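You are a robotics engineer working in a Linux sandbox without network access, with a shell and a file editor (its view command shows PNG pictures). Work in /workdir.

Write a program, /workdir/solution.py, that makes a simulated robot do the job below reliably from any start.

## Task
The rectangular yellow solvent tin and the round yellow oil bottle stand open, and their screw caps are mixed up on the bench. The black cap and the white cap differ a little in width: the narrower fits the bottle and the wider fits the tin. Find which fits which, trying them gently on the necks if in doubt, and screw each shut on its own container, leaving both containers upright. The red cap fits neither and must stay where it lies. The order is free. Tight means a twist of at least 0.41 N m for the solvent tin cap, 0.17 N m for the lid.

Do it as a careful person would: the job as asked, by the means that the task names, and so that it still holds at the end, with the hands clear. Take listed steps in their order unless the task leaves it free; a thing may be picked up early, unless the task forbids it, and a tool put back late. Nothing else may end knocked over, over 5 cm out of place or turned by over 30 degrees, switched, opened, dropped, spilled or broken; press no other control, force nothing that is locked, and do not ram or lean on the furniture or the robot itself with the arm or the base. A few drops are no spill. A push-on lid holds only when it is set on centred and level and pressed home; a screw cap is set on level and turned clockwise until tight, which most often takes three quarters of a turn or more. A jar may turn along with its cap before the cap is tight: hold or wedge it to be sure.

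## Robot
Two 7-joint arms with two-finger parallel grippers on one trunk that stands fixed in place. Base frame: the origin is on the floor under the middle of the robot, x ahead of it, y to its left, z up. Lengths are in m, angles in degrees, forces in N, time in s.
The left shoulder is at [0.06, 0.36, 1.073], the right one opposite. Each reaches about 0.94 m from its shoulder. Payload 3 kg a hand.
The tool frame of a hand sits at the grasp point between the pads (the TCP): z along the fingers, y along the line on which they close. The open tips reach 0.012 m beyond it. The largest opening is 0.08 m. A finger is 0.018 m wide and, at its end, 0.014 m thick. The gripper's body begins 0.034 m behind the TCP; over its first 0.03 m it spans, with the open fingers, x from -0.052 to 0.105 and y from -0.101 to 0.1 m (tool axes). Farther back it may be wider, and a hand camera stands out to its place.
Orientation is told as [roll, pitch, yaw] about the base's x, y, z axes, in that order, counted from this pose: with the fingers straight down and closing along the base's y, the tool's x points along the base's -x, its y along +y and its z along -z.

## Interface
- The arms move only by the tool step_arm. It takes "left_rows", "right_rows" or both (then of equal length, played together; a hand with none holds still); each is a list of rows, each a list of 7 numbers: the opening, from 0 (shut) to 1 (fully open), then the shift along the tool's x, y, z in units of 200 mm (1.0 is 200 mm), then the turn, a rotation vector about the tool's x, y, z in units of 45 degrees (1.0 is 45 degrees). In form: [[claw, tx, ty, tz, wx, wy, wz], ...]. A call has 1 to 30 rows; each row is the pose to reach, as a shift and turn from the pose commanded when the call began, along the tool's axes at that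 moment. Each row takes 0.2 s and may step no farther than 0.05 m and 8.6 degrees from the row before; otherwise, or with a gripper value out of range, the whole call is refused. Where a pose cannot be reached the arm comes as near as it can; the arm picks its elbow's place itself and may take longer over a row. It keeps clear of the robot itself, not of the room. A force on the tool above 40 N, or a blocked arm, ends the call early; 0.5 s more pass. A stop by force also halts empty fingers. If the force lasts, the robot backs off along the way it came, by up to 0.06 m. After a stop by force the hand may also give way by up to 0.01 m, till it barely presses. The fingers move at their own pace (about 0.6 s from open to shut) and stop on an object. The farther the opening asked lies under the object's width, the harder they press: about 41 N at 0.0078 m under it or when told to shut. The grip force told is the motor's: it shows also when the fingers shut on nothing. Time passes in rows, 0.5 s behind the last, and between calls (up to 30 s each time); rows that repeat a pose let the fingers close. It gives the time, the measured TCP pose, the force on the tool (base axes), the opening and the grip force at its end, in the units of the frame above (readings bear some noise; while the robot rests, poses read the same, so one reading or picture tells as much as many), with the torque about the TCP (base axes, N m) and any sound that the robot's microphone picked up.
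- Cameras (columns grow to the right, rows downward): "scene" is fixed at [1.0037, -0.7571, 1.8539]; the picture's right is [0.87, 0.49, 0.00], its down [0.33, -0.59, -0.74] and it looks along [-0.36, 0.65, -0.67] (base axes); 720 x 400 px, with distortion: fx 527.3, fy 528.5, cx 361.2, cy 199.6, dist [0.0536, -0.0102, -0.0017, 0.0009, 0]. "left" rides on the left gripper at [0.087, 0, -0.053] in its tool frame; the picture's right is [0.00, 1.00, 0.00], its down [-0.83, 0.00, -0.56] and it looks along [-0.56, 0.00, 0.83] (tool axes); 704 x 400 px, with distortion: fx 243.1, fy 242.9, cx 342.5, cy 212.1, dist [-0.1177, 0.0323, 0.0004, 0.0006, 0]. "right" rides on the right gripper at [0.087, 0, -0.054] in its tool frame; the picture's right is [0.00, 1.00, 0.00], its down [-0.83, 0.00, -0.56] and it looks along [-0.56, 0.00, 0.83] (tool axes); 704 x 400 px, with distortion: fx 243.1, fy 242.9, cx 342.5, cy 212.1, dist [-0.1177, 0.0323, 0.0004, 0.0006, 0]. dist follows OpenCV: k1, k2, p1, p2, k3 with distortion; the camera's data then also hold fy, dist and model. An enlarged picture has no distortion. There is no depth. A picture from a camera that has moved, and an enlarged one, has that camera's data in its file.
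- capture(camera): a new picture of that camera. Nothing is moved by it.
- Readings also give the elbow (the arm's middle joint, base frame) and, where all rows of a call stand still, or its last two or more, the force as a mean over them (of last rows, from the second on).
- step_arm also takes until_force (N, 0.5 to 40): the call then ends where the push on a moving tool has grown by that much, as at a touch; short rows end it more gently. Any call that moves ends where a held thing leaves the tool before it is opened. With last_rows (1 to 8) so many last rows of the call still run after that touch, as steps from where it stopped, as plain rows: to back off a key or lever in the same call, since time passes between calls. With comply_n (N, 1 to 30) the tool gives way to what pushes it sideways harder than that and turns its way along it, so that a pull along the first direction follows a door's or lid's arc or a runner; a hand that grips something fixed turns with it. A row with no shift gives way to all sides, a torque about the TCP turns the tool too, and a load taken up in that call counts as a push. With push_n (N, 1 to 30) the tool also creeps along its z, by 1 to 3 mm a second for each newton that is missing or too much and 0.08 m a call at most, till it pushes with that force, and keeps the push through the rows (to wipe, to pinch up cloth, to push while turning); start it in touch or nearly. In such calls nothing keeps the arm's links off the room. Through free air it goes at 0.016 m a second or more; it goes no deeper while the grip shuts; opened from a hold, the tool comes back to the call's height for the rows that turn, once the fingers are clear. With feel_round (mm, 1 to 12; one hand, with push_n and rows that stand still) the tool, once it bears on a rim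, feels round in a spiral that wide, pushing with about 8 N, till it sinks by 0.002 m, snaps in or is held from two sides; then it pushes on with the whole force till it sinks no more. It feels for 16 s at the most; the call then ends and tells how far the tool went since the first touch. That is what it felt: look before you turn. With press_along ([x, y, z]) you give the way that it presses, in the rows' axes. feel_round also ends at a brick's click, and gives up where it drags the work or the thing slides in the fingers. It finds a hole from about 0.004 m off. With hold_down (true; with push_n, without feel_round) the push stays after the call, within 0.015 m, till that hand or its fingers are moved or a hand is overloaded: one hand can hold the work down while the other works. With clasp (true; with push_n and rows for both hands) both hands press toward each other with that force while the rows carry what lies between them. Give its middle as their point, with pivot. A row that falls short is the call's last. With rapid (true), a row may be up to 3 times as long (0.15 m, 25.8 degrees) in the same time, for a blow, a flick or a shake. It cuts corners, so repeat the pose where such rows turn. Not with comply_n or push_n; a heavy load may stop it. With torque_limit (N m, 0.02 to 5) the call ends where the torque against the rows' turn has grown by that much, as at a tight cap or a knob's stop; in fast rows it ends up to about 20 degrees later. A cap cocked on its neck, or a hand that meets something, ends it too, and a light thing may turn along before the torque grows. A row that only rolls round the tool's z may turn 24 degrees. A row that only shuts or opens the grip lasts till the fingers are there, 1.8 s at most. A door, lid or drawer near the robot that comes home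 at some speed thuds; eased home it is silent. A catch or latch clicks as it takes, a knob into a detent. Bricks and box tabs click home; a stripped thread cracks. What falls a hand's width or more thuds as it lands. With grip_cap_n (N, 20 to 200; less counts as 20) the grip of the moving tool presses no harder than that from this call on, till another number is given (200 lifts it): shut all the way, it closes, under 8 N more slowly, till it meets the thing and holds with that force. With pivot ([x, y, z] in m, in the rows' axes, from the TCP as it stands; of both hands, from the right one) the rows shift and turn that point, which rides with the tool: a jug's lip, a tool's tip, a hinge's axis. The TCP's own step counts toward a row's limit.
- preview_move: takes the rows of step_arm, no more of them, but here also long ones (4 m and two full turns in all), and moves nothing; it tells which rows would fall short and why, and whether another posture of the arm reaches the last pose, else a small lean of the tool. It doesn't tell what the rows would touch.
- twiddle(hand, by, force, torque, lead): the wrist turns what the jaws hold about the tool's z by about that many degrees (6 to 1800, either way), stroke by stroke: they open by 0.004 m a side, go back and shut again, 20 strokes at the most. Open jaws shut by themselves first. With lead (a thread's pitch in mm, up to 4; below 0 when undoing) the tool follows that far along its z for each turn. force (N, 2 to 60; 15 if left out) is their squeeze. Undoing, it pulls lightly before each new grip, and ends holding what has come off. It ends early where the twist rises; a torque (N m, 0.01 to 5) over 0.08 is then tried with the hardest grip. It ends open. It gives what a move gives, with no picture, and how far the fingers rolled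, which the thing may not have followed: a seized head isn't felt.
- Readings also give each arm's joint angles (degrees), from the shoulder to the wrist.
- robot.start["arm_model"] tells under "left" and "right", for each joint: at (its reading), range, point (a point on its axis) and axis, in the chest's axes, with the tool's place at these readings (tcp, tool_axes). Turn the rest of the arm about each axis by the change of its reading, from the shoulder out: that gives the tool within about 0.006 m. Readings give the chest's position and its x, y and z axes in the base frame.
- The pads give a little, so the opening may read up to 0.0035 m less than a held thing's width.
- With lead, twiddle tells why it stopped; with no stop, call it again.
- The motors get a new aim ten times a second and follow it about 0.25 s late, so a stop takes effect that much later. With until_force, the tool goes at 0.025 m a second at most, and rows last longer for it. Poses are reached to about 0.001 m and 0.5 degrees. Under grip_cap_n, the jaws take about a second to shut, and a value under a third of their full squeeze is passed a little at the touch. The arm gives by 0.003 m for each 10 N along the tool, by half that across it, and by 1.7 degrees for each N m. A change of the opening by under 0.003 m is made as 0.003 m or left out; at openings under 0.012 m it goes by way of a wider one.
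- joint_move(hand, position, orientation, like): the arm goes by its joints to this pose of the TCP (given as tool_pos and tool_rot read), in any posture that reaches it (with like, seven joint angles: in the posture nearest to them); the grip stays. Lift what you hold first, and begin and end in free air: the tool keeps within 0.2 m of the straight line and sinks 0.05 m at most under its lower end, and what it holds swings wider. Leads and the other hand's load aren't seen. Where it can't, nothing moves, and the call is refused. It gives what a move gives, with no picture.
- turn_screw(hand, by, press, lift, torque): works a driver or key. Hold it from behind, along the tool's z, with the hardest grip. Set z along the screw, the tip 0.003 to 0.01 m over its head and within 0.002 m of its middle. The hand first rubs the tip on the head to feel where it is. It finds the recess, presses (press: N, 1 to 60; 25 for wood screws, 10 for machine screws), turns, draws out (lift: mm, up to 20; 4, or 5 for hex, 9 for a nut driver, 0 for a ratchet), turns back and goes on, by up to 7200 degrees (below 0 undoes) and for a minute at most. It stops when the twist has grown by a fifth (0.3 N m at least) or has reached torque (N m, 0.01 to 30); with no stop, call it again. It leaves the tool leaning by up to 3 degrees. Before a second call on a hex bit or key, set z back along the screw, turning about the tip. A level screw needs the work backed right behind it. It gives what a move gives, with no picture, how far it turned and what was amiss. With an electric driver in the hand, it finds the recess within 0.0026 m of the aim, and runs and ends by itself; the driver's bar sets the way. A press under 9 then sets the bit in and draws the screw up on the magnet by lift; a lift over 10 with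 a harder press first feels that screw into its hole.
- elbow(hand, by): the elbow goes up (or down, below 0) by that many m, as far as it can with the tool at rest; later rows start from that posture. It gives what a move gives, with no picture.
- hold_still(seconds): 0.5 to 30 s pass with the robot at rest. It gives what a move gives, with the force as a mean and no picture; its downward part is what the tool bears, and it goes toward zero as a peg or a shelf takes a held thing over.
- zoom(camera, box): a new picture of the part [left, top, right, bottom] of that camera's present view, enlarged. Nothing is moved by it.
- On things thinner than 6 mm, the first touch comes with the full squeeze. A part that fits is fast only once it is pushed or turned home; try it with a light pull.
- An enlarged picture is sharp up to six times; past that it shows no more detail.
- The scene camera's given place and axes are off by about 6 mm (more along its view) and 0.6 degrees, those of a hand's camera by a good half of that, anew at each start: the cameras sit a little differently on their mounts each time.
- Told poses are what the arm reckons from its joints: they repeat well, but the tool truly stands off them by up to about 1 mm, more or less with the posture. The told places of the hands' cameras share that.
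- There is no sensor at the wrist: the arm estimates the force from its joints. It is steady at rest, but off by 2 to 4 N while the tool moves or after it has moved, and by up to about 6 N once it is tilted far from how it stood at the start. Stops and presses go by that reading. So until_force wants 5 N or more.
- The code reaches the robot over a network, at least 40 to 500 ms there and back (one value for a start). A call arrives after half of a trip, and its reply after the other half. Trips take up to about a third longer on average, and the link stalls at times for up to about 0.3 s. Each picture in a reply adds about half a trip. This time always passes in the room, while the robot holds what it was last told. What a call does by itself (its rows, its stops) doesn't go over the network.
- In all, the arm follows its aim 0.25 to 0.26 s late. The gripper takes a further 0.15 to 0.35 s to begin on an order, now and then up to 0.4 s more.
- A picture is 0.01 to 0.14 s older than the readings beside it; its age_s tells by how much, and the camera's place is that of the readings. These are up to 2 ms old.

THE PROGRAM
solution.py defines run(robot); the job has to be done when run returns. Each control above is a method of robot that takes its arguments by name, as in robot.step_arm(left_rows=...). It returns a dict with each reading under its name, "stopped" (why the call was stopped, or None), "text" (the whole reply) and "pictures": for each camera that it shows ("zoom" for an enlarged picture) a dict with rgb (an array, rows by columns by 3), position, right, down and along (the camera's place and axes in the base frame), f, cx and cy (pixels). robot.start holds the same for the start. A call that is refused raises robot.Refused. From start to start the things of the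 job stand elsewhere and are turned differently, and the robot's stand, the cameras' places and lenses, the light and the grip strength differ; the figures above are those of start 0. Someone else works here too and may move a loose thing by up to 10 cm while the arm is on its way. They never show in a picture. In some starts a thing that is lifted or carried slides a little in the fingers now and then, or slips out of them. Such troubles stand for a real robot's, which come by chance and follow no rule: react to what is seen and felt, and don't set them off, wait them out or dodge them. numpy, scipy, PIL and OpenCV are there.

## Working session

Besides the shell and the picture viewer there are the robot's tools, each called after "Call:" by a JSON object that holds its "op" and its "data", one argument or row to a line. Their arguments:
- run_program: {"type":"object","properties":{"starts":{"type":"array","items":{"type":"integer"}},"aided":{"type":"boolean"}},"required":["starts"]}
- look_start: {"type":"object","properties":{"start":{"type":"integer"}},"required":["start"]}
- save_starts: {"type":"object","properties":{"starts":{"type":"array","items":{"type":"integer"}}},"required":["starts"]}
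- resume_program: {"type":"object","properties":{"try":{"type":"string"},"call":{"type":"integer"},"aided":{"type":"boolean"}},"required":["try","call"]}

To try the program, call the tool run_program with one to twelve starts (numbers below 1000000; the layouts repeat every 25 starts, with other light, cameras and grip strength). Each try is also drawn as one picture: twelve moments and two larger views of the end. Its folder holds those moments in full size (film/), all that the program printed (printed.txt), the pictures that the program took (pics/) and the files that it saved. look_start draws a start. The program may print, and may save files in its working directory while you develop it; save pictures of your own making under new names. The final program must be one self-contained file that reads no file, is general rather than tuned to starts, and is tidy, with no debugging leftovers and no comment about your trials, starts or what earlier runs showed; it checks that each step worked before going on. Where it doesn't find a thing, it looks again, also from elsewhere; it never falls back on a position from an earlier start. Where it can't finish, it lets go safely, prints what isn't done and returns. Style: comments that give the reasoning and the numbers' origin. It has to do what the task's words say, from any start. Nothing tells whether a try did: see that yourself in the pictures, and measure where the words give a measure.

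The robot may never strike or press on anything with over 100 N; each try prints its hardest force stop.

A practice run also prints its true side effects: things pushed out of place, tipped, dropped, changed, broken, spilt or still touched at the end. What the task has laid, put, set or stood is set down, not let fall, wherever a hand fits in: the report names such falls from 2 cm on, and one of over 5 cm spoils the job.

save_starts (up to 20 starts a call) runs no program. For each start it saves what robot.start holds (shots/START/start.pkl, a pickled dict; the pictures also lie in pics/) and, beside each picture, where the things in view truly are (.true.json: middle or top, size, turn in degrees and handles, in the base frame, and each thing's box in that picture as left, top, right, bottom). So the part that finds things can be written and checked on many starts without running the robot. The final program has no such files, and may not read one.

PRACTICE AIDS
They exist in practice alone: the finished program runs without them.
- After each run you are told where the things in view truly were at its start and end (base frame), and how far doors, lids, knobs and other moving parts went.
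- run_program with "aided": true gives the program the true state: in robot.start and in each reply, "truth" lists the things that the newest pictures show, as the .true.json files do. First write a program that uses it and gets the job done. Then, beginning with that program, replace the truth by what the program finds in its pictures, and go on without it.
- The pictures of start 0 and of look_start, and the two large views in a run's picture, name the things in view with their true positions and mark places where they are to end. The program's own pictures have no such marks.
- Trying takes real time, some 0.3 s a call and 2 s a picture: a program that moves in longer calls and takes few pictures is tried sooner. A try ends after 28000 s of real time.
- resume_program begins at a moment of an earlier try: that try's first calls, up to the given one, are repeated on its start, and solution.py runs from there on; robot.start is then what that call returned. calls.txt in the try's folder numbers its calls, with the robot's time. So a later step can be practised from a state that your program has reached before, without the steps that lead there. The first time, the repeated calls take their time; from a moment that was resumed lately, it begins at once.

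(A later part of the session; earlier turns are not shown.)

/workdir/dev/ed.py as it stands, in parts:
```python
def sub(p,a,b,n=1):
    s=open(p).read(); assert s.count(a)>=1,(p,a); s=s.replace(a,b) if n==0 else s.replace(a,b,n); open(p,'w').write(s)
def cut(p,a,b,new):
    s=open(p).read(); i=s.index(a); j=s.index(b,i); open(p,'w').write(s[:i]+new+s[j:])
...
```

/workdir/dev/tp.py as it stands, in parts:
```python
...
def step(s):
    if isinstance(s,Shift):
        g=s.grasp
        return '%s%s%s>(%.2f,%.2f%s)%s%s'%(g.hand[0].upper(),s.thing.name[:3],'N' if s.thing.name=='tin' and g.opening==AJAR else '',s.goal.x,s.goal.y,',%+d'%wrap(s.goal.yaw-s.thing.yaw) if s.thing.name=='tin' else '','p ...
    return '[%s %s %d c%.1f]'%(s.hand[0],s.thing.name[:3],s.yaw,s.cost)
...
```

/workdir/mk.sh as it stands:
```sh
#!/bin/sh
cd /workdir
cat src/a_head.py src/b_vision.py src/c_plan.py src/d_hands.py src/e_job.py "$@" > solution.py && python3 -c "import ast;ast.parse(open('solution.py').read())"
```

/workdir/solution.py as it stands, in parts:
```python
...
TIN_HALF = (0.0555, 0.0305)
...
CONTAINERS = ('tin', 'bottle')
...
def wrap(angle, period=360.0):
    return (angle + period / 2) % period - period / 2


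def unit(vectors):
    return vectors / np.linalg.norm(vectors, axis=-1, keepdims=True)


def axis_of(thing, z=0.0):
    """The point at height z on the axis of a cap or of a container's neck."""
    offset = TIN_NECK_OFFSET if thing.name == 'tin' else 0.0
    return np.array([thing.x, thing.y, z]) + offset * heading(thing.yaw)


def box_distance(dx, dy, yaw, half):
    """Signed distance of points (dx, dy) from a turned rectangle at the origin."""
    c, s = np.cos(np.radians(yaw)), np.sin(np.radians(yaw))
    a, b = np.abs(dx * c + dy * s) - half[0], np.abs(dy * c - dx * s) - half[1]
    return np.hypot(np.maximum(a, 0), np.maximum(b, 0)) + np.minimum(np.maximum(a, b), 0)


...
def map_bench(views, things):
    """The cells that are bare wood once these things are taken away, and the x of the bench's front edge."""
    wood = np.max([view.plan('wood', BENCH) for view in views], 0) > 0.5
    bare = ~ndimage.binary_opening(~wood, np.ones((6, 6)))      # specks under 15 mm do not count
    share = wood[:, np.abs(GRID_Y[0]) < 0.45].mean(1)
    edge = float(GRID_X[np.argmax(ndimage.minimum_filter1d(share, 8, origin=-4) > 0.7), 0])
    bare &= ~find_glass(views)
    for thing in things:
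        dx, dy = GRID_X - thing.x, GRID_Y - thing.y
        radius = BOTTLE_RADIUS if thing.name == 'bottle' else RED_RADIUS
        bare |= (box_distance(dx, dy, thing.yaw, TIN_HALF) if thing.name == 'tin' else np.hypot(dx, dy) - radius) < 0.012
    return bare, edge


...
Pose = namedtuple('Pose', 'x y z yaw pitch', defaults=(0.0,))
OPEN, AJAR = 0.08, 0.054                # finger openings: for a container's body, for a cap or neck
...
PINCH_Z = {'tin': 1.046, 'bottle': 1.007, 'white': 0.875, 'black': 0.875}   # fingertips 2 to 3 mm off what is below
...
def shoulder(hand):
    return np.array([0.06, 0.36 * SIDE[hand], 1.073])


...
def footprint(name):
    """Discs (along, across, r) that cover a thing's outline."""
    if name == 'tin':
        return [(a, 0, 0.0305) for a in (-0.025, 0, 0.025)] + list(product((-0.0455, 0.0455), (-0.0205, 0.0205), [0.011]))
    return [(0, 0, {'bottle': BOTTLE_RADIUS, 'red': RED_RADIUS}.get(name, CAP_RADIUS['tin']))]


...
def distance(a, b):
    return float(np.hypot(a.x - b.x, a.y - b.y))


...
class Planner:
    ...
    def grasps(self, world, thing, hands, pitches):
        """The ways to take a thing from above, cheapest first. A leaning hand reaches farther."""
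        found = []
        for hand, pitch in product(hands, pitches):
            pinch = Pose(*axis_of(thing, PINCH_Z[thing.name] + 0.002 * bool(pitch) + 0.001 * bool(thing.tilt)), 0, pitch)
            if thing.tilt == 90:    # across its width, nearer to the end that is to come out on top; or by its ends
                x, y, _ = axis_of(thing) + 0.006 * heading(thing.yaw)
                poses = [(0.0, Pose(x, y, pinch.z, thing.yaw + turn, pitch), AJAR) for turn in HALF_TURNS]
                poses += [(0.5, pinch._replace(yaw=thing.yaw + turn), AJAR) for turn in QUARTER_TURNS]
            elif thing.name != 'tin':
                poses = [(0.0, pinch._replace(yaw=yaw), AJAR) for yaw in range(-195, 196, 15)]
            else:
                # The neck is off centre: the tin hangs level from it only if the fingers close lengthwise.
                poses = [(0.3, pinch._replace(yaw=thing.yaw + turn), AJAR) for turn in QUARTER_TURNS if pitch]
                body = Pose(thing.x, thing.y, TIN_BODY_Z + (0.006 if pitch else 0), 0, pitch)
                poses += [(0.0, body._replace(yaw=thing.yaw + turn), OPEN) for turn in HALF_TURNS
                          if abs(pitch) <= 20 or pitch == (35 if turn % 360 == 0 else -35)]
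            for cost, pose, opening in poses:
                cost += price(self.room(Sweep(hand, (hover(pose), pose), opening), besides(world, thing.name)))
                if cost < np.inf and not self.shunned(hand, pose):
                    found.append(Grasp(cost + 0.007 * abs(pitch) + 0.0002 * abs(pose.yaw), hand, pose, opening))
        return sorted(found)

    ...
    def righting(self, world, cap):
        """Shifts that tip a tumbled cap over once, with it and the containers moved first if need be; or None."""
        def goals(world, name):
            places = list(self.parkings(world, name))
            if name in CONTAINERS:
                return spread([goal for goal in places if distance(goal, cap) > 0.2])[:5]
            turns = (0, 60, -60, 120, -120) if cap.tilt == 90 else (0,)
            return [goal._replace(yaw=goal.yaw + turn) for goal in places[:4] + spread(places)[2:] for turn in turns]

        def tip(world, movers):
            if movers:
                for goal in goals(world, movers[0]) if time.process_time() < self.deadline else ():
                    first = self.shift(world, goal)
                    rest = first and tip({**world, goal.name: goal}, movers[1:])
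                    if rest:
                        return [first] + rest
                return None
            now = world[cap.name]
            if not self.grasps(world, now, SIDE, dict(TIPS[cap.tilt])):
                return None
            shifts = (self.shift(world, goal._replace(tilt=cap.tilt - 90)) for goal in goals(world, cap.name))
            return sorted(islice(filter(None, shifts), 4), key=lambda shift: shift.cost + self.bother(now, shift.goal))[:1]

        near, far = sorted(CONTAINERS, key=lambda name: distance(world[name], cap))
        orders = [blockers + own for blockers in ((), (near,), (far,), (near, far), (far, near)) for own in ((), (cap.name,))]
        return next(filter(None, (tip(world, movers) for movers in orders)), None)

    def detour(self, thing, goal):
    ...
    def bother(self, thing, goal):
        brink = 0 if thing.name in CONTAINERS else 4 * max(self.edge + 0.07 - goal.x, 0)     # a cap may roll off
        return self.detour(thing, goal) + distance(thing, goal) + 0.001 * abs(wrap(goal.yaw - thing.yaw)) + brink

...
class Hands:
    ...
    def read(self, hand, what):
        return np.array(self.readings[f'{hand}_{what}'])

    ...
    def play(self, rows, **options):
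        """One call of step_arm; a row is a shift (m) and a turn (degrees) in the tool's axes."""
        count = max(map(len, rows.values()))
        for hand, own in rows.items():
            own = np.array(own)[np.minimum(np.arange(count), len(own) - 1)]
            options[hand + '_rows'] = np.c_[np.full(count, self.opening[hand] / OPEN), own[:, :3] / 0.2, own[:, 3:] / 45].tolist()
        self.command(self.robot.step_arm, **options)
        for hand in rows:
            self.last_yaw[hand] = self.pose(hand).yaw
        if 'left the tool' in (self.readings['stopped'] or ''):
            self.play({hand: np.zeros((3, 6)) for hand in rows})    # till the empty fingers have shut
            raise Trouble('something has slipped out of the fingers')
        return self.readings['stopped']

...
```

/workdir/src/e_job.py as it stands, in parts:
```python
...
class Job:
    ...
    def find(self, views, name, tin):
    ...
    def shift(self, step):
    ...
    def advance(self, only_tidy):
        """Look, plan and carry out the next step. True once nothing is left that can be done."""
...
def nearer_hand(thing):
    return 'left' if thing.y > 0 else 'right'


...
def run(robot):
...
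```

```bash
cd /workdir; cat src/e_job.py; cat dev/ed.py; cat dev/spy.py
```

```text
# --------------------------------------------------------------------- the job
# (left, right) poses for pictures of the bench's whole front strip. The later
# rounds look from other sides, and are used only while something is missing.
SURVEY = [[(Pose(x, left, 1.27, yaw), Pose(x, right, 1.27, -yaw)) for left, right in ((0.42, -0.12), (0.12, -0.42))]
          for x, yaw in ((0.64, 0), (0.68, 50), (0.68, -50), (0.5, 0))]
ENOUGH = {'tin': 0.5, 'bottle': 0.55, 'white': 0.68, 'black': 0.68, 'red': 0.6}     # match scores

# Tight is 0.41 and 0.17. Past that the twist climbs for some 15 degrees more to the thread's end,
# and there the fingers slip, at 0.5 to 0.9 on the tin and 0.4 to 0.5 on the bottle, so they strip
# nothing. The aims are for the mean over 40 degrees, well above the reading's drift of 0.1.
TWIST_AIM = {'tin': 0.44, 'bottle': 0.28}
TURNING_GRIP = {'tin': FULL_GRIP, 'bottle': 25}
# A cap drops onto its neck from up to 0.8 mm off, so tries 1.2 mm apart leave no gaps.
SEAT_TRIES = [np.zeros(3), *(0.0012 * heading(np.array([0, 180, 60, 240, 120, 300]))),
              *(0.0023 * heading(np.arange(0, 360, 30))), *(0.0034 * heading(np.arange(0, 360, 20)))]

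BODY_WIDTH, NECK_WIDTH = (0.055, 0.066), (0.02, 0.036)      # what a grip may read; a neck with or without its cap


def cap_reading(width):
    """What a grip on a cap may read: the pads give by up to 2 mm, and the other cap differs by 3 mm."""
    return width - 0.0028, width + 0.001


class Job:
    def __init__(self, robot):
        self.hands = Hands(robot)
        self.world = {}         # the things that stand on the bench
        self.exact = set()      # those seen from close by, which is better than a survey
        self.homes = {}
        self.shifted = set()
        self.colours = {}       # the cap for each container
        self.capped = set()     # containers whose cap is on the neck
        self.tight = set()
        self.doubts = []        # odd matches that a survey has been made for
        self.failures = []      # (hand, pose) of steps that went wrong
        self.once_bare = False  # cells of the bench that have been seen bare
        self.odds = np.float32(INLAND)      # lowered where a supposed cap was none
        self.planner = None
        self.steps = []         # what is left of the plan
        self.expected = {}      # the world for which that was planned

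    # ----- finding
    def find(self, views, name, tin):
        if name == 'bottle':
            return find_bottle(views, tin, self.colours[name] if name in self.capped else None)
        if name != 'tin':
            # Where the bench was once bare, a poorer match will do in a survey: the cap may lie on its side.
            return find_cap(views, name, self.odds * (1 + 0.3 * (self.once_bare & (len(views) > 1))))
        found, score = find_tin(views)
        if 'tin' in self.capped:    # the open mouth no longer tells the ends apart
            found = found._replace(yaw=wrap(tin.yaw + wrap(found.yaw - tin.yaw, 180)))
        return found, score

    def survey(self):
        """Find everything anew, and map the bench for the planner."""
        gone = [self.colours[name] for name in self.capped]
        wanted = [name for name in ENOUGH if name not in gone]
        views = []
        for stops in SURVEY:
            for left, right in stops:
                self.hands.approach({'left': [left], 'right': [right]})
                views += [self.hands.view(hand) for hand in SIDE]
            found = {}
            for name in wanted:
                thing, score = self.find(views, name, self.world.get('tin') if name == 'tin' else found.get('tin'))
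                if score > ENOUGH[name]:
                    found[name] = thing
            # What seems to have moved may only be hidden, so that takes a second round.
            moved = any(distance(found[name], self.world[name]) > 0.025 for name in found if name in self.world)
            if len(found) == len(wanted) and not (moved and stops is SURVEY[0]):
                break
        self.hands.go_home()
        missing = [name for name in wanted if name not in found and (name in CONTAINERS or name != 'red' and not self.colours)]
        if missing:
            raise Trouble('cannot find: ' + ', '.join(missing))

        for name, thing in found.items():
            if name in self.exact and name in self.world and same_place(thing, self.world[name], 0.008):
                found[name] = self.world[name]
            else:
                self.exact.discard(name)
                self.note(thing)
        self.world = found
        bare, edge = map_bench(views, found.values())
        self.once_bare |= bare
        self.planner = Planner(bare, edge, self.colours, self.homes, self.failures)

    def note(self, thing):
        """Take a thing's new place. Unless the robot has shifted a container, it belongs where it is found."""
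        if thing.name in CONTAINERS and thing.name not in self.shifted:
            self.homes[thing.name] = thing
        self.world[thing.name] = thing

    def size(self, colour):
        """Radius and height of a cap; the mean of both, till they have been told apart."""
        names = [name for name in CONTAINERS if self.colours.get(name, colour) == colour]
        return np.mean([(CAP_RADIUS[name], CAP_HEIGHT[name]) for name in names], 0)

    def circle(self, name):
        """Height, radius and darkness of the round edge by which a thing is located exactly."""
        if name in CONTAINERS:
            return RIM[name], MOUTH[name], True
        radius, height = self.size(name)
        return BENCH + height, radius, name == 'black'

    def sight(self, hand, name):
        """Locate a thing's axis in an enlarged picture. Gives (camera, centre, radius), or None."""
        thing = self.world[name]
        z, radius, dark = self.circle(name)
        picture = self.hands.zoom(hand, axis_of(thing, z), radius + 0.016)
        fit = fit_circle(picture, axis_of(thing, z), radius, dark)
        if fit is None:
            return None
        self.centre_on(name, fit[0])
        return (picture.origin, *fit)

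    def must_sight(self, hand, name):
        seen = self.sight(hand, name) or self.sight(hand, name)
        if not seen:
            raise Trouble(f'the {name} is not where it was')
        return seen

    def centre_on(self, name, axis):
        thing = self.world[name]
        dx, dy = axis[:2] - axis_of(thing)[:2]
        self.note(thing._replace(x=thing.x + dx, y=thing.y + dy))
        self.exact.add(name)

    def look(self, hand, name, pose):
        """Check from above a pose that a thing, and what stands round it, is where it should be."""
        self.hands.rise(hand)
        self.hands.approach({hand: [lookout(pose)]})
        views, tin = [self.hands.view(hand)], self.world['tin']
        for thing in besides(self.world, name):
            found, score = self.find(views, thing.name, tin)
            if score > ENOUGH[thing.name] + 0.1 and distance(found, thing) > 0.025 \
                    and all(distance(found, doubt) > 0.025 for doubt in self.doubts):
                self.doubts.append(found)
                raise Trouble(f'the {thing.name} seems to have been moved')
        if name in self.capped or name == 'tin':
            found, score = self.find(views, name, tin)
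            if score < ENOUGH[name] - 0.1 or not same_place(found, self.world[name], 0.02):
                raise Trouble(f'the {name} is not where it was')
            if name not in self.capped or name not in self.exact or not same_place(found, self.world[name], 0.005):
                self.note(found)
        if self.world[name].tilt == 90:
            cap = self.world[name]
            picture = self.hands.zoom(hand, axis_of(cap, CAP_TOP), 0.035)
            found = fit_attitude([picture], self.hands.wood[hand], cap, *self.size(name))
            if not found or distance(found, cap) > 0.008:
                raise Trouble(f'the {name} is not where it was')
        elif name not in self.capped:
            self.must_sight(hand, name)

    def calibrate(self, hand, name, poses):
        """Find how the camera really sits, from an open mouth seen at several yaws.

        The mouth's known size gives the camera's height. The mouth stays put, so
        whatever part of its apparent place turns with the hand is the camera's offset.
        """
        seen = []
        for pose in poses:
            self.hands.approach({hand: [pose]})
            seen.append((self.hands.frame(hand)[1], *self.must_sight(hand, name)))
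        axes, cameras, centres, radii = map(np.array, zip(*seen))
        heights = cameras[:, 2] - RIM[name]
        too_high = np.mean(heights * (1 - MOUTH[name] / radii))
        points = (cameras + (centres - cameras) * (1 - too_high / heights)[:, None])[:, :2].ravel()
        terms = np.concatenate([np.c_[np.eye(2), turn[:2, :2]] for turn in axes])
        fit = np.linalg.lstsq(terms, points, rcond=None)[0]
        if np.abs(terms @ fit - points).max() > 0.004:
            raise Trouble(f'the {name} moved while it was being measured')
        self.hands.misfit[hand] += [*fit[2:], -too_high]
        self.centre_on(name, fit)

    def overlook(self, hand, thing):
        """An upright pose over a thing, or as near as the arm reaches, with the camera looking outward."""
        line = axis_of(thing)[:2] - shoulder(hand)[:2]
        x, y = shoulder(hand)[:2] + unit(line) * min(np.linalg.norm(line), 0.75)
        return Pose(x, y, 1.11, np.degrees(np.arctan2(line[1], line[0])))

    def walk_round(self, cap):
        """Bring the nearer hand's camera to one side of a cap after another, as a container may hide it."""
        hand = nearer_hand(cap)
        pose = self.overlook(hand, cap)
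        for turn in (0, 70, -70, -140):
            self.hands.approach({hand: [lookout(pose._replace(yaw=pose.yaw + SIDE[hand] * turn))]})
            yield hand

    def discount(self, cap):
        """A close look has not borne this cap out, so the next survey prefers other places."""
        self.odds[np.hypot(GRID_X - cap.x, GRID_Y - cap.y) < 0.025] *= 0.8
        del self.world[cap.name]
        raise Trouble(f'cannot make out the {cap.name} cap')

    def inspect(self, colour):
        """See how a cap lies that has fallen, been tipped or been moved by someone."""
        cap = self.world[colour]
        pictures = [self.hands.zoom(hand, axis_of(cap, CAP_TOP), 0.035) for hand in self.walk_round(cap)]
        self.hands.go_home()
        found = fit_attitude(pictures, self.hands.wood[nearer_hand(cap)], cap, *self.size(colour))
        if not found:
            self.discount(cap)
        self.note(found)
        self.exact.add(colour)

    def prepare(self):
        """Calibrate both cameras, then measure the two caps: the wider is the tin's."""
        for hand in SIDE:
            for name in sorted(CONTAINERS, key=lambda name: np.linalg.norm(axis_of(self.world[name]) - shoulder(hand))):
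                pose = self.overlook(hand, self.world[name])
                try:        # a mouth beyond reach shows between the fingers, or well to their side
                    self.calibrate(hand, name, [pose._replace(yaw=pose.yaw + turn) for turn in (-90, 0, 90)])
                    break
                except Trouble as trouble:
                    print('Looking elsewhere:', trouble)
            else:
                raise Trouble(f'could not calibrate the {hand} camera')
            self.hands.go_home()
        radii = {}
        for colour in ('white', 'black'):
            for hand in self.walk_round(self.world[colour]):
                seen = self.sight(hand, colour)
                if seen:
                    radii[colour] = seen[2]
                    break
            else:
                self.discount(self.world[colour])
            self.hands.go_home()
        if abs(radii['white'] - radii['black']) < 0.0006:
            raise Trouble('could not tell the caps apart')
        self.colours = dict(zip(('bottle', 'tin'), sorted(radii, key=radii.get)))
        print(', '.join(f'the {colour} cap is {2000 * radii[colour]:.1f} mm wide and goes on the {name}'
                        for name, colour in self.colours.items()))

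    # ----- handling
    def take(self, planned, grasp):
        """Grip a thing from above, where it is now. Gives the hand's pose."""
        hands, hand, name = self.hands, grasp.hand, planned.name

        def aim():
            pose = carried(grasp.pose, planned, self.world[name])
            if self.planner.room(Sweep(hand, (hover(pose), pose), grasp.opening), besides(self.world, name)) < 0.002:
                raise Trouble(f'there is no room to take the {name} as planned')
            return pose

        hands.opening[hand] = grasp.opening
        self.look(hand, name, grasp.pose)
        hands.go(hand, hover(aim()))
        if name not in CONTAINERS and not grasp.pose.pitch:
            # Seen from the same height as the neck will be, what is left of the camera's error cancels.
            hands.lower(hand, aim()._replace(z=CAP_TOP + SIGHT))
            self.must_sight(hand, name)
        pose = aim()
        if name == 'bottle' and name in self.capped:    # the cap keeps the fingers off the shoulder for 4 mm more
            pose = pose._replace(z=pose.z - 0.004)
        hands.lower(hand, pose)
        hands.settle(hand, pose)
        if name in CONTAINERS:
            hands.grip(hand, *(BODY_WIDTH if grasp.opening == OPEN else NECK_WIDTH))
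        else:
            radius, height = self.size(name)
            by_ends = planned.tilt == 90 and abs(wrap(grasp.pose.yaw - planned.yaw, 180)) > 45
            hands.grip(hand, *cap_reading(height if by_ends else 2 * radius))
        return pose

    def set_down(self, hand, pose):
        """Lower a held thing to the bench by touch, and let go. It may have slid down the pads by 20 mm."""
        height = self.hands.touch(hand, pose._replace(z=pose.z - 0.004))
        if self.hands.holds(hand) and height > pose.z + 0.022:
            raise Trouble('something is in the way under the hand')
        self.hands.release(hand)

    def shift(self, step):
        hands, hand, name = self.hands, step.grasp.hand, step.thing.name
        taken = self.take(step.thing, step.grasp)
        way = [taken._replace(z=step.way[0].z), *step.way[1:]]
        way = [pose._replace(z=pose.z + taken.z - step.grasp.pose.z) for pose in way]
        self.shifted.add(name)
        self.exact.discard(name)
        try:
            hands.go(hand, way[0], step=0.004)
            hands.go(hand, *way[1:], step=0.012, turn=4)       # slowly enough not to slop
            self.set_down(hand, way[-1]._replace(z=taken.z))
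        except Trouble:
            now = hands.pose(hand)
            if hands.holds(hand):
                passed = int(np.argmin([distance(now, pose) + 0.001 * abs(now.yaw - pose.yaw) for pose in way]))
                hands.follow({hand: way[passed::-1]}, step=0.012, turn=4)
< truncated lines 291-312 >
...             raise
                print('Taking the cap again:', trouble)
        self.tight.add(name)
        hands.go_home()

    def hold(self, step):
        """Grip a container from the side, while the turning hand watches it. Gives the step as it is now."""
        hands, hand, holder, name = self.hands, step.hand, OTHER[step.hand], step.thing.name
        hands.change_posture(holder, READY[holder], HOLDING_JOINTS)
        _, turn = stance(self.world[name], hand, step.yaw)
        self.look(hand, name, turn)
        if name not in self.capped:
            over = Pose(*axis_of(self.world[name], RIM[name] + SIGHT), turn.yaw)
            hands.go(hand, hover(over))
            self.calibrate(hand, name, [over._replace(yaw=turn.yaw + SIDE[hand] * by) for by in (120, 60, 0)])
        step = self.planner.closing(self.world, name)
        if not step or step.hand != hand:
            raise Trouble(f'there is no room to close the {name} as planned')

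        hold, turn = stance(step.thing, hand, step.yaw)
        hands.travel(hand, standoff(turn))
        hands.go(holder, hover(hold))
        if name not in self.capped:
            self.must_sight(hand, name)
        if not same_place(self.world[name], step.thing, 0.004):
            raise Trouble(f'the {name} has been moved')
        hands.lower(holder, hold)
        hands.grip(holder, *BODY_WIDTH)
        return step

    def start_cap(self, hand, name, turn, grasp):
        """Take the cap, from the bench or where it sits on the neck, and start it. Gives the pose for turning it."""
        hands, colour = self.hands, self.colours[name]
        if name in self.capped:
            taken, hands.opening[hand] = turn, AJAR
            hands.travel(hand, hover(turn))
            hands.lower(hand, turn)
            hands.grip(hand, *cap_reading(2 * CAP_RADIUS[name]))
            if hands.is_fast(hand):
                return turn
        else:
            taken = self.take(self.world[colour], grasp)
            self.exact.discard(colour)
        try:
            turn = self.seat(hand, name, turn)
        except Trouble:
            if hands.holds(hand):
                hands.travel(hand, hover(taken))
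                hands.lower(hand, taken._replace(z=taken.z + LOW))
                self.set_down(hand, taken)
            raise
        self.note_capped(name)
        return turn

    def note_capped(self, name):
        self.capped.add(name)
        self.world.pop(self.colours[name], None)

    def check_neck(self, hand, name, turn):
        """After a mishap the cap may or may not be on the neck. It is not if the mouth shows."""
        self.hands.release(hand)
        self.hands.travel(hand, hover(turn))
        self.hands.lower(hand, turn._replace(z=RIM[name] + SIGHT))
        if self.sight(hand, name) or self.sight(hand, name):
            self.capped.discard(name)
        else:
            self.note_capped(name)

    def seat(self, hand, name, turn):
        """Set the held cap over the neck, down to the start of the thread. Gives the pose for turning it."""
        hands = self.hands
        hands.travel(hand, hover(turn))
        hands.go(hand, turn._replace(z=RIM[name] + SIGHT), step=0.015)
        mouth = self.must_sight(hand, name)[1]
        tcp, axes = hands.frame(hand)
        picture = hands.zoom(hand, tcp + 0.01 * axes[:, 2], 0.02)
        held = [0, 0, held_cap_depth(picture, tcp, axes, CAP_RADIUS[name], CAP_HEIGHT[name])]
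        if not hands.holds(hand):
            raise Trouble('the cap has slipped out')
        level = tool_axes(turn.yaw, 0.0)
        for offset in SEAT_TRIES:
            above = Pose(*(mouth - level @ (held + offset) + [0, 0, 0.003]), turn.yaw)
            hands.go(hand, above, step=0.008)
            hands.settle(hand, above)
            sunk = above.z - 0.003 - hands.touch(hand, above._replace(z=above.z - 0.016))
            if 0.0028 < sunk < 0.012:       # a cap that is over the neck sinks by 5 to 9 mm
                hands.roll(hand, 2 * SWING, push_n=5)       # a light push makes the thread take
                if hands.is_fast(hand):
                    return turn._replace(x=mouth[0], y=mouth[1])
            hands.go(hand, hands.pose(hand)._replace(z=above.z), step=0.004)
        raise Trouble(f'the cap did not go onto the {name}')

    def screw(self, hand, name, turn):
        """Turn a started cap clockwise, stroke by stroke, until its twist is well past tight."""
        hands, width, twists = self.hands, 2 * CAP_RADIUS[name], []
        for stroke in range(12):
            hands.release(hand, width + 0.012)
            hands.go(hand, turn)
            hands.settle(hand, turn)
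            # The thread is under a turn long, so from the sixth stroke on it is the fingers that slip.
            hands.grip(hand, width - 0.0035, width + 0.002, TURNING_GRIP[name] if stroke < 5 else FULL_GRIP)
            slack = hands.twist(hand)
            for _ in range(6):
                hands.roll(hand, SWING / 3)
                twists.append(hands.twist(hand) - slack)
                if not (hands.holds(hand) and hands.holds(OTHER[hand])):
                    raise Trouble(f'lost hold of the {name}')
                if sum(twists[-4:]) / 4 > TWIST_AIM[name]:
                    return
        raise Trouble(f'the cap on the {name} does not get tight')

    def choose(self, only_tidy):
        """Plan what can be done now. A tumbled cap is righted first."""
        names, stuck = [], []
        for name in CONTAINERS:
            cap = self.world.get(self.colours[name])
            if name in self.tight or only_tidy:
                continue
            steps = cap and cap.tilt and self.planner.righting(self.world, cap)
            if steps:
                return steps
            (names if name in self.capped or cap and not cap.tilt else stuck).append(name)
        steps, undone = self.planner.plan(self.world, names)
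        if not steps and stuck:
            raise Trouble(f'cannot find or reach the {self.colours[stuck[0]]} cap')
        if not steps and undone:
            raise Trouble('found no way to go on')
        return steps

    def advance(self, only_tidy):
        """Look, plan and carry out the next step. True once nothing is left that can be done."""
        self.survey()
        if not self.colours:
            self.prepare()
            return False
        for colour in sorted(set(self.colours.values()) & set(self.world) - self.exact):
            self.inspect(colour)
        steps, self.steps = self.steps, []
        if not steps or self.world.keys() != self.expected.keys() \
                or not all(same_place(thing, self.expected[name], 0.012) for name, thing in self.world.items()):
            steps, self.expected = self.choose(only_tidy), dict(self.world)
            if not steps:
                return True
        step = steps[0]
        try:
            (self.shift if isinstance(step, Shift) else self.close)(step)
        except Trouble:
            self.failures.append(step.grasp[1:3] if isinstance(step, Shift)
                                 else (step.hand, stance(step.thing, step.hand, step.yaw)[1]))
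            raise
        self.steps, self.expected = steps[1:], self.planner.after(self.expected, [step])
        return False

    def undone(self):
        faults = [f'the {name} is not screwed shut' for name in CONTAINERS if name not in self.tight]
        return faults + [f'the {name} is not back in its place' for name, home in self.homes.items()
                         if astray(self.world[name], home)]


def nearer_hand(thing):
    return 'left' if thing.y > 0 else 'right'


def same_place(a, b, within):
    return distance(a, b) < within and abs(wrap(a.yaw - b.yaw)) < 500 * within and a.tilt == b.tilt


def run(robot):
    job, troubles = Job(robot), 0
    for _ in range(70):
        try:
            if job.advance(only_tidy=troubles > 15):
                break
        except (Trouble, robot.Refused) as trouble:
            print('Starting over:', trouble)
            with suppress(Trouble):
                job.hands.go_home()
            troubles += 1
            if troubles > 19:
                break
    faults = job.undone()
    print('Not done: ' + '; '.join(faults) if faults else 'Both containers are shut tight and in their places.')
def sub(p,a,b,n=1):
    s=open(p).read(); assert s.count(a)>=1,(p,a); s=s.replace(a,b) if n==0 else s.replace(a,b,n); open(p,'w').write(s)
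def cut(p,a,b,new):
    s=open(p).read(); i=s.index(a); j=s.index(b,i); open(p,'w').write(s[:i]+new+s[j:])
A,B,C,D,E,S=['/workdir/'+x for x in('src/a_head.py','src/b_vision.py','src/c_plan.py','src/d_hands.py','src/e_job.py','dev/spy.py')]


# ======================= DEV SPY
import pickle, time, traceback, functools
np.set_printoptions(precision=1,suppress=True,linewidth=200)
def _key(t):
    if 'size' not in t: return None
    n=t['name']
    return {'yellow solvent tin':'tin','lemon oil bottle':'bottle','solvent tin cap':'white','small glass jar':'jar'}.get(n) or (n=='lid' and ('red' if t['size'][0]>0.033 else 'black')) or None
TR={}; LOG=[]; NOW={'t':0,'n':0}; HELD=set()
_print=print; _F=open('spy.txt','w',buffering=1); _LAST=[]
def P(*a): _print('%5.0f #%d'%(NOW['t'],NOW['n']),*a,file=_F)
def print(*a): P('>>',*a); _LAST.append(' '.join(map(str,a))[:90])
class Spy:
    def __init__(s,r): s.r=r; s.Refused=r.Refused; s.start=r.start; s.last=r.start; s.see(r.start,'start',{})
    def see(s,o,name,k):
        NOW['t']=o.get('t',NOW['t'])
        if 'left_tool_pos' in o: s.last=o
        for t in o.get('truth',[]):
            q=_key(t)
            if not q: continue
            if q in TR and q not in HELD and not(q in('white','black') and t['centre'][2]>0.99) and (np.linalg.norm(np.array(TR[q]['centre'])-t['centre'])>0.004 or abs(t['tilt']-TR[q]['tilt'])>3):
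                P('!MOVED',q,TR[q]['centre'],TR[q]['yaw'],'->',t['centre'],t['yaw'],'tilt',t['tilt'],'since',TR[q]['t'],s.last['left_tool_pos'],s.last['right_tool_pos'])
            TR[q]=dict(t,t=NOW['t'])
        st=o.get('stopped')
        if st and 'as much as was asked' not in st and not k.get('torque_limit'): P('!STOP',st[:200])
        for l in o.get('text','').split('\n'):
            if any(w in l.lower() for w in('sound','heard','thud','crack','click','fell short','falls short')) and l[:40] not in (st or ''): P('!TEXT',l[:200])
    def __getattr__(s,name):
        def f(**k):
            o=getattr(s.r,name)(**k); NOW['n']+=1; s.see(o,name,k)
            if name in('zoom','capture'):
                pic=list(o['pictures'].values())[-1]; tag=NOW.get('tag') or ''
                if 'seat' in tag and 'sight' not in tag:
                    t=TR['white' if tag.endswith('tin') else 'black']; p,R=NOW['job'].hands.frame(k['camera']); NOW['held']=((np.array(t['centre'])-p)@R*1000,t['tilt'])
                LOG.append(dict(n=NOW['n'],kind=name,hand=k['camera'],pic=dict(pic,rgb=None),truth=dict(TR),tag=NOW.get('tag'),pos=s.last[k['camera']+'_tool_pos'],rot=s.last[k['camera']+'_tool_rot'],misfit=NOW['job'].hands.misfit[k['camera']].copy(),world={k:tuple(v) for k,v in NOW['job'].world.items()}))
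            return o
        return f
def _err(t):
    if t.name not in TR: return '?'
    w=TR[t.name]; e=(np.array([t.x,t.y])-w['centre'][:2])*1000
    return '%.1f,%.1f'%tuple(e)+(',%.0f°'%wrap(t.yaw-w['yaw']-180) if t.name=='tin' else '')
def _wrap(cls,name,before=None,after=None):
    f=getattr(cls,name)
    @functools.wraps(f)
    def g(s,*a,**k):
        old=NOW.get('tag'); NOW['tag']=(old or '')+'/'+name+''.join(':'+x for x in a if isinstance(x,str))
        try:
            if before: before(s,*a)
            t0=time.process_time(); r=f(s,*a,**k); NOW['cpu']=time.process_time()-t0
            if after: after(s,r,*a)
            return r
        finally: NOW['tag']=old
    setattr(cls,name,g)
def _step(s):
    if isinstance(s,Shift):
        g=s.grasp
        return '%s%s%s>(%.2f,%.2f%s)%s%s'%(g.hand[0].upper(),s.thing.name[:3],'N' if s.thing.name=='tin' and g.opening==AJAR else '',s.goal.x,s.goal.y,',%+d'%wrap(s.goal.yaw-s.thing.yaw) if s.thing.name=='tin' else '','p%d'%g.pose.pitch if g.pose.pitch else '','H' if s.way[0].z-g.pose.z>0.02 else '')+('TIP' if s.goal.tilt!=s.thing.tilt else '')
    return '[%s %s %d c%.1f]'%(s.hand[0],s.thing.name[:3],s.yaw,s.cost)
_wrap(Job,'__init__',lambda s,*a:NOW.update(job=s))
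_wrap(Job,'survey',None,lambda s,r:P('survey',' '.join(k[:3]+':'+_err(t) for k,t in s.world.items())))
_wrap(Job,'sight',None,lambda s,r,h,n:P('   sight',h[0],n,r and (_err(s.world[n]),'r%.2f'%(r[2]*1000))))
_wrap(Job,'look',None,lambda s,r,h,n,p:P('   joints',h[0],s.hands.read(h,'joint angles').round()))
_wrap(Hands,'change_posture',lambda s,h,p,j:p==HOME[h] and s.pose(h).pitch<30 and P('   reset',h[0],s.read(h,'joint angles').round()))
_wrap(Job,'find',None,lambda s,r,v,n,t:len(v)==1 and NOW['tag'].split('/')[-2].endswith(n) and P('   look',n,_err(r[0]),'%.2f'%r[1]))
_hcd=held_cap_depth
def held_cap_depth(*a): NOW['depth']=_hcd(*a); return NOW['depth']
_wrap(Job,'take',None,lambda s,r,t,g:(HELD.add(t.name),P('  took',t.name,s.hands.read(g.hand,'opening'),s.hands.read(g.hand,'finger_force'))))
_wrap(Job,'calibrate',None,lambda s,r,h,n,p:P('  calib',h,n,s.hands.misfit[h]*1000,_err(s.world[n])))
_wrap(Job,'shift',lambda s,st:P('SHIFT',_step(st)),lambda s,r,st:HELD.clear())
_wrap(Job,'close',lambda s,st:P('CLOSE',_step(st)),lambda s,r,st:(s.hands.robot.r.capture(camera='scene') and 0))
_wrap(Job,'seat',None,lambda s,r,h,n,t:P('  seated','%.1f'%(NOW['depth']*1000),'z %.4f'%s.hands.pose(h).z,NOW.get('held')))
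TW=[]
_wrap(Hands,'grip',None,lambda s,*a:NOW.update(slack=None))
_wrap(Hands,'twist',None,lambda s,r,h:NOW.update(slack=r) if NOW['slack'] is None else TW.append(r-NOW['slack']))
_wrap(Job,'screw',lambda s,*a:TW.clear(),lambda s,r,h,n,t:P('  screwed',len(TW)*10+60,' '.join('%.0f'%(x*100) for x in TW)))
_wrap(Job,'check_neck',None,lambda s,r,h,n,t:P('!NECK',n in s.capped,[(TR[c]['centre'],TR[c]['tilt']) for c in ('white','black') if c in TR]))
_wrap(Hands,'touch',None,lambda s,r,h,p:P('   touch %+.1f'%((r-p.z)*1000),s.read(h,'ft_force')))
_wrap(Hands,'grip',None,lambda s,r,h,a,b,*c:a>0.05 and P('   grip',h,r,s.read(h,'joint angles'),s.read(h,'elbow')*100))
_plan=Planner.plan
def _p(s,w,n,depth=[0]):
    depth[0]+=1; t0=time.process_time()
    try: r=_plan(s,w,n)
    finally: depth[0]-=1
    if not depth[0]: P('PLAN %.0fs'%(time.process_time()-t0),r[1],' '.join(map(_step,r[0])))
    return r
Planner.plan=_p
_wrap(Hands,'is_fast',None,lambda s,r,h:P('   tug',r))
_wrap(Job,'inspect',None,lambda s,r,c:P('INSPECT',c,c in s.world and (_err(s.world[c]),s.world[c][3:]),TR[c]['tilt'],TR[c]['yaw'],TR[c]['centre']))
_run=run
def run(robot):
    try: _run(Spy(robot))
    except Exception: P(traceback.format_exc()); _LAST.append('CRASH '+traceback.format_exc()[-60:])
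    _print(len(_LAST)-2,'troubles;',_LAST[-1])
    pickle.dump(LOG,open('log.pkl','wb'))
```

```bash
cd /workdir; sed -n 280,316p src/e_job.py; awk 'length>120 {print FILENAME": "FNR": "length}' src/*
```

```text
        self.shifted.add(name)
        self.exact.discard(name)
        try:
            hands.go(hand, way[0], step=0.004)
            hands.go(hand, *way[1:], step=0.012, turn=4)       # slowly enough not to slop
            self.set_down(hand, way[-1]._replace(z=taken.z))
        except Trouble:
            now = hands.pose(hand)
            if hands.holds(hand):
                passed = int(np.argmin([distance(now, pose) + 0.001 * abs(now.yaw - pose.yaw) for pose in way]))
                hands.follow({hand: way[passed::-1]}, step=0.012, turn=4)
                self.set_down(hand, taken)
            self.world[name] = self.world[name]._replace(yaw=self.world[name].yaw + hands.pose(hand).yaw - taken.yaw)
            raise
        self.world[name] = step.goal
        if not step.thing.tilt:
            self.exact.add(name)
        hands.go_home()

    def close(self, step):
        """Hold a container, fetch its cap and screw it on."""
        step = self.hold(step)
        hands, hand, name = self.hands, step.hand, step.thing.name
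        turn = stance(step.thing, hand, step.yaw)[1]
        turn = turn._replace(yaw=turn.yaw + SWING)
        for tries_left in (3, 2, 1, 0):
            try:
                self.screw(hand, name, self.start_cap(hand, name, turn, step.grasp))
                break
            except Trouble as trouble:
                self.check_neck(hand, name, turn)
                if not (tries_left and name in self.capped and hands.holds(OTHER[hand])):
                    raise
                print('Taking the cap again:', trouble)
        self.tight.add(name)
        hands.go_home()

src/b_vision.py: 198: 121
src/c_plan.py: 169: 122
src/c_plan.py: 303: 121
src/c_plan.py: 419: 123
src/c_plan.py: 422: 126
src/d_hands.py: 48: 130
src/e_job.py: 74: 127
```

```bash
cd /workdir; cp -r src dev/src_ctx7a; cat > /tmp/e1.py <<'EOF'
exec(open('/workdir/dev/ed.py').read())
sub(B,"""        bare |= (box_distance(dx, dy, thing.yaw, TIN_HALF) if thing.name == 'tin' else np.hypot(dx, dy) - radius) < 0.012
""","""        outside = box_distance(dx, dy, thing.yaw, TIN_HALF) if thing.name == 'tin' else np.hypot(dx, dy) - radius
        bare |= outside < 0.012
""")
sub(C,"""        return [(a, 0, 0.0305) for a in (-0.025, 0, 0.025)] + list(product((-0.0455, 0.0455), (-0.0205, 0.0205), [0.011]))
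""","""        corners = product((-0.0455, 0.0455), (-0.0205, 0.0205), [0.011])
        return [(along, 0, TIN_HALF[1]) for along in (-0.025, 0, 0.025)] + list(corners)
""")
sub(C,"""            pinch = Pose(*axis_of(thing, PINCH_Z[thing.name] + 0.002 * bool(pitch) + 0.001 * bool(thing.tilt)), 0, pitch)
""","""            height = PINCH_Z[thing.name] + 0.002 * bool(pitch) + 0.001 * bool(thing.tilt)
            pinch = Pose(*axis_of(thing, height), 0, pitch)
""")
sub(C,"""            return sorted(islice(filter(None, shifts), 4), key=lambda shift: shift.cost + self.bother(now, shift.goal))[:1]
""","""            shifts = islice(filter(None, shifts), 4)
            return sorted(shifts, key=lambda shift: shift.cost + self.bother(now, shift.goal))[:1]
""")
sub(C,"""        orders = [blockers + own for blockers in ((), (near,), (far,), (near, far), (far, near)) for own in ((), (cap.name,))]
""","""        orders = [blockers + own for blockers in ((), (near,), (far,), (near, far), (far, near))
                  for own in ((), (cap.name,))]
""")
sub(D,"""            options[hand + '_rows'] = np.c_[np.full(count, self.opening[hand] / OPEN), own[:, :3] / 0.2, own[:, 3:] / 45].tolist()
""","""            claw = np.full(count, self.opening[hand] / OPEN)
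            options[hand + '_rows'] = np.c_[claw, own[:, :3] / 0.2, own[:, 3:] / 45].tolist()
""")
sub(E,"""        missing = [name for name in wanted if name not in found and (name in CONTAINERS or name != 'red' and not self.colours)]
""","""        # Once the caps have been told apart, a lost one need not keep the other container open.
        needed = CONTAINERS if self.colours else (*CONTAINERS, 'white', 'black')
        missing = [name for name in needed if name not in found]
""")
cut(E,"    def overlook(self","    def walk_round","")
sub(E,"self.overlook(","overlook(",0)
cut(E,"def nearer_hand(thing)","def run(robot)","")
sub(E,"""class Job:
    def __init__""",'''def nearer_hand(thing):
    return 'left' if thing.y > 0 else 'right'


def same_place(a, b, within):
    """Half a degree of turn counts as much as a millimetre."""
    return distance(a, b) < within and abs(wrap(a.yaw - b.yaw)) < 500 * within and a.tilt == b.tilt


def overlook(hand, thing):
    """An upright pose over a thing, or as near as the arm reaches, with the camera looking outward."""
    line = axis_of(thing)[:2] - shoulder(hand)[:2]
    x, y = shoulder(hand)[:2] + unit(line) * min(np.linalg.norm(line), 0.75)
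    return Pose(x, y, 1.11, np.degrees(np.arctan2(line[1], line[0])))


class Job:
    """What is known of the bench and of the job's progress, and the steps that carry it on."""

    def __init__''')
sub(E,"""    def find(self, views, name, tin):
""",'''    def find(self, views, name, tin):
        """The best match for a thing, and its score; `tin` is where the tin is taken to stand."""
''')
sub(E,"""    def shift(self, step):
""",'''    def shift(self, step):
        """Carry a thing to its goal. If that fails with the thing in hand, it goes back the way it came."""
''')
sub(E,"""def run(robot):
    job, troubles = Job(robot), 0
    for _ in range(70):
        try:
            if job.advance(only_tidy=troubles > 15):
""",'''def run(robot):
    """Go on step by step. After a trouble the hands let go and withdraw, and the bench is looked at afresh."""
    job, troubles = Job(robot), 0
    for _ in range(MOST_STEPS):
        try:
            if job.advance(only_tidy=troubles > MOST_TROUBLES - 5):
''')
sub(E,"            if troubles > 19:\n","            if troubles == MOST_TROUBLES:\n")
sub(E,"""

def cap_reading""","""
# A plan has about ten steps at most, and a trouble adds two or three. The last troubles
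# allowed are spent only on putting the containers back.
MOST_STEPS, MOST_TROUBLES = 70, 20


def cap_reading""")
sub(E,"and 0.4 to 0.5 on the bottle, so they strip","and 0.3 to 0.5 on the bottle, so they strip")
EOF
python3 /tmp/e1.py; awk 'length>120 {print FILENAME": "FNR": "length}' src/*; diff dev/src_ctx7a/e_job.py src/e_job.py; ./mk.sh; grep -n -i -E "start [0-9]|trial|debug|spy|truth|open\(" solution.py; python3 -c "import solution"
```

```text
9c9
< # and there the fingers slip, at 0.5 to 0.9 on the tin and 0.4 to 0.5 on the bottle, so they strip
---
> # and there the fingers slip, at 0.5 to 0.9 on the tin and 0.3 to 0.5 on the bottle, so they strip
18a19,22
> # A plan has about ten steps at most, and a trouble adds two or three. The last troubles
> # allowed are spent only on putting the containers back.
> MOST_STEPS, MOST_TROUBLES = 70, 20
> 
24a29,44
> def nearer_hand(thing):
>     return 'left' if thing.y > 0 else 'right'
> 
> 
> def same_place(a, b, within):
>     """Half a degree of turn counts as much as a millimetre."""
>     return distance(a, b) < within and abs(wrap(a.yaw - b.yaw)) < 500 * within and a.tilt == b.tilt
> 
> 
> def overlook(hand, thing):
>     """An upright pose over a thing, or as near as the arm reaches, with the camera looking outward."""
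>     line = axis_of(thing)[:2] - shoulder(hand)[:2]
>     x, y = shoulder(hand)[:2] + unit(line) * min(np.linalg.norm(line), 0.75)
>     return Pose(x, y, 1.11, np.degrees(np.arctan2(line[1], line[0])))
> 
> 
25a46,47
>     """What is known of the bench and of the job's progress, and the steps that carry it on."""
> 
44a67
>         """The best match for a thing, and its score; `tin` is where the tin is taken to stand."""
74c97,99
<         missing = [name for name in wanted if name not in found and (name in CONTAINERS or name != 'red' and not self.colours)]
---
>         # Once the caps have been told apart, a lost one need not keep the other container open.
>         needed = CONTAINERS if self.colours else (*CONTAINERS, 'white', 'black')
>         missing = [name for name in needed if name not in found]
177,182d201
<     def overlook(self, hand, thing):
<         """An upright pose over a thing, or as near as the arm reaches, with the camera looking outward."""
<         line = axis_of(thing)[:2] - shoulder(hand)[:2]
<         x, y = shoulder(hand)[:2] + unit(line) * min(np.linalg.norm(line), 0.75)
<         return Pose(x, y, 1.11, np.degrees(np.arctan2(line[1], line[0])))
< 
186c205
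<         pose = self.overlook(hand, cap)
---
>         pose = overlook(hand, cap)
212c231
<                 pose = self.overlook(hand, self.world[name])
---
>                 pose = overlook(hand, self.world[name])
275a295
>         """Carry a thing to its goal. If that fails with the thing in hand, it goes back the way it came."""
471,478d490
< def nearer_hand(thing):
<     return 'left' if thing.y > 0 else 'right'
< 
< 
< def same_place(a, b, within):
<     return distance(a, b) < within and abs(wrap(a.yaw - b.yaw)) < 500 * within and a.tilt == b.tilt
< 
< 
479a492
>     """Go on step by step. After a trouble the hands let go and withdraw, and the bench is looked at afresh."""
481c494
<     for _ in range(70):
---
>     for _ in range(MOST_STEPS):
483c496
<             if job.advance(only_tidy=troubles > 15):
---
>             if job.advance(only_tidy=troubles > MOST_TROUBLES - 5):
490c503
<             if troubles > 19:
---
>             if troubles == MOST_TROUBLES:
```

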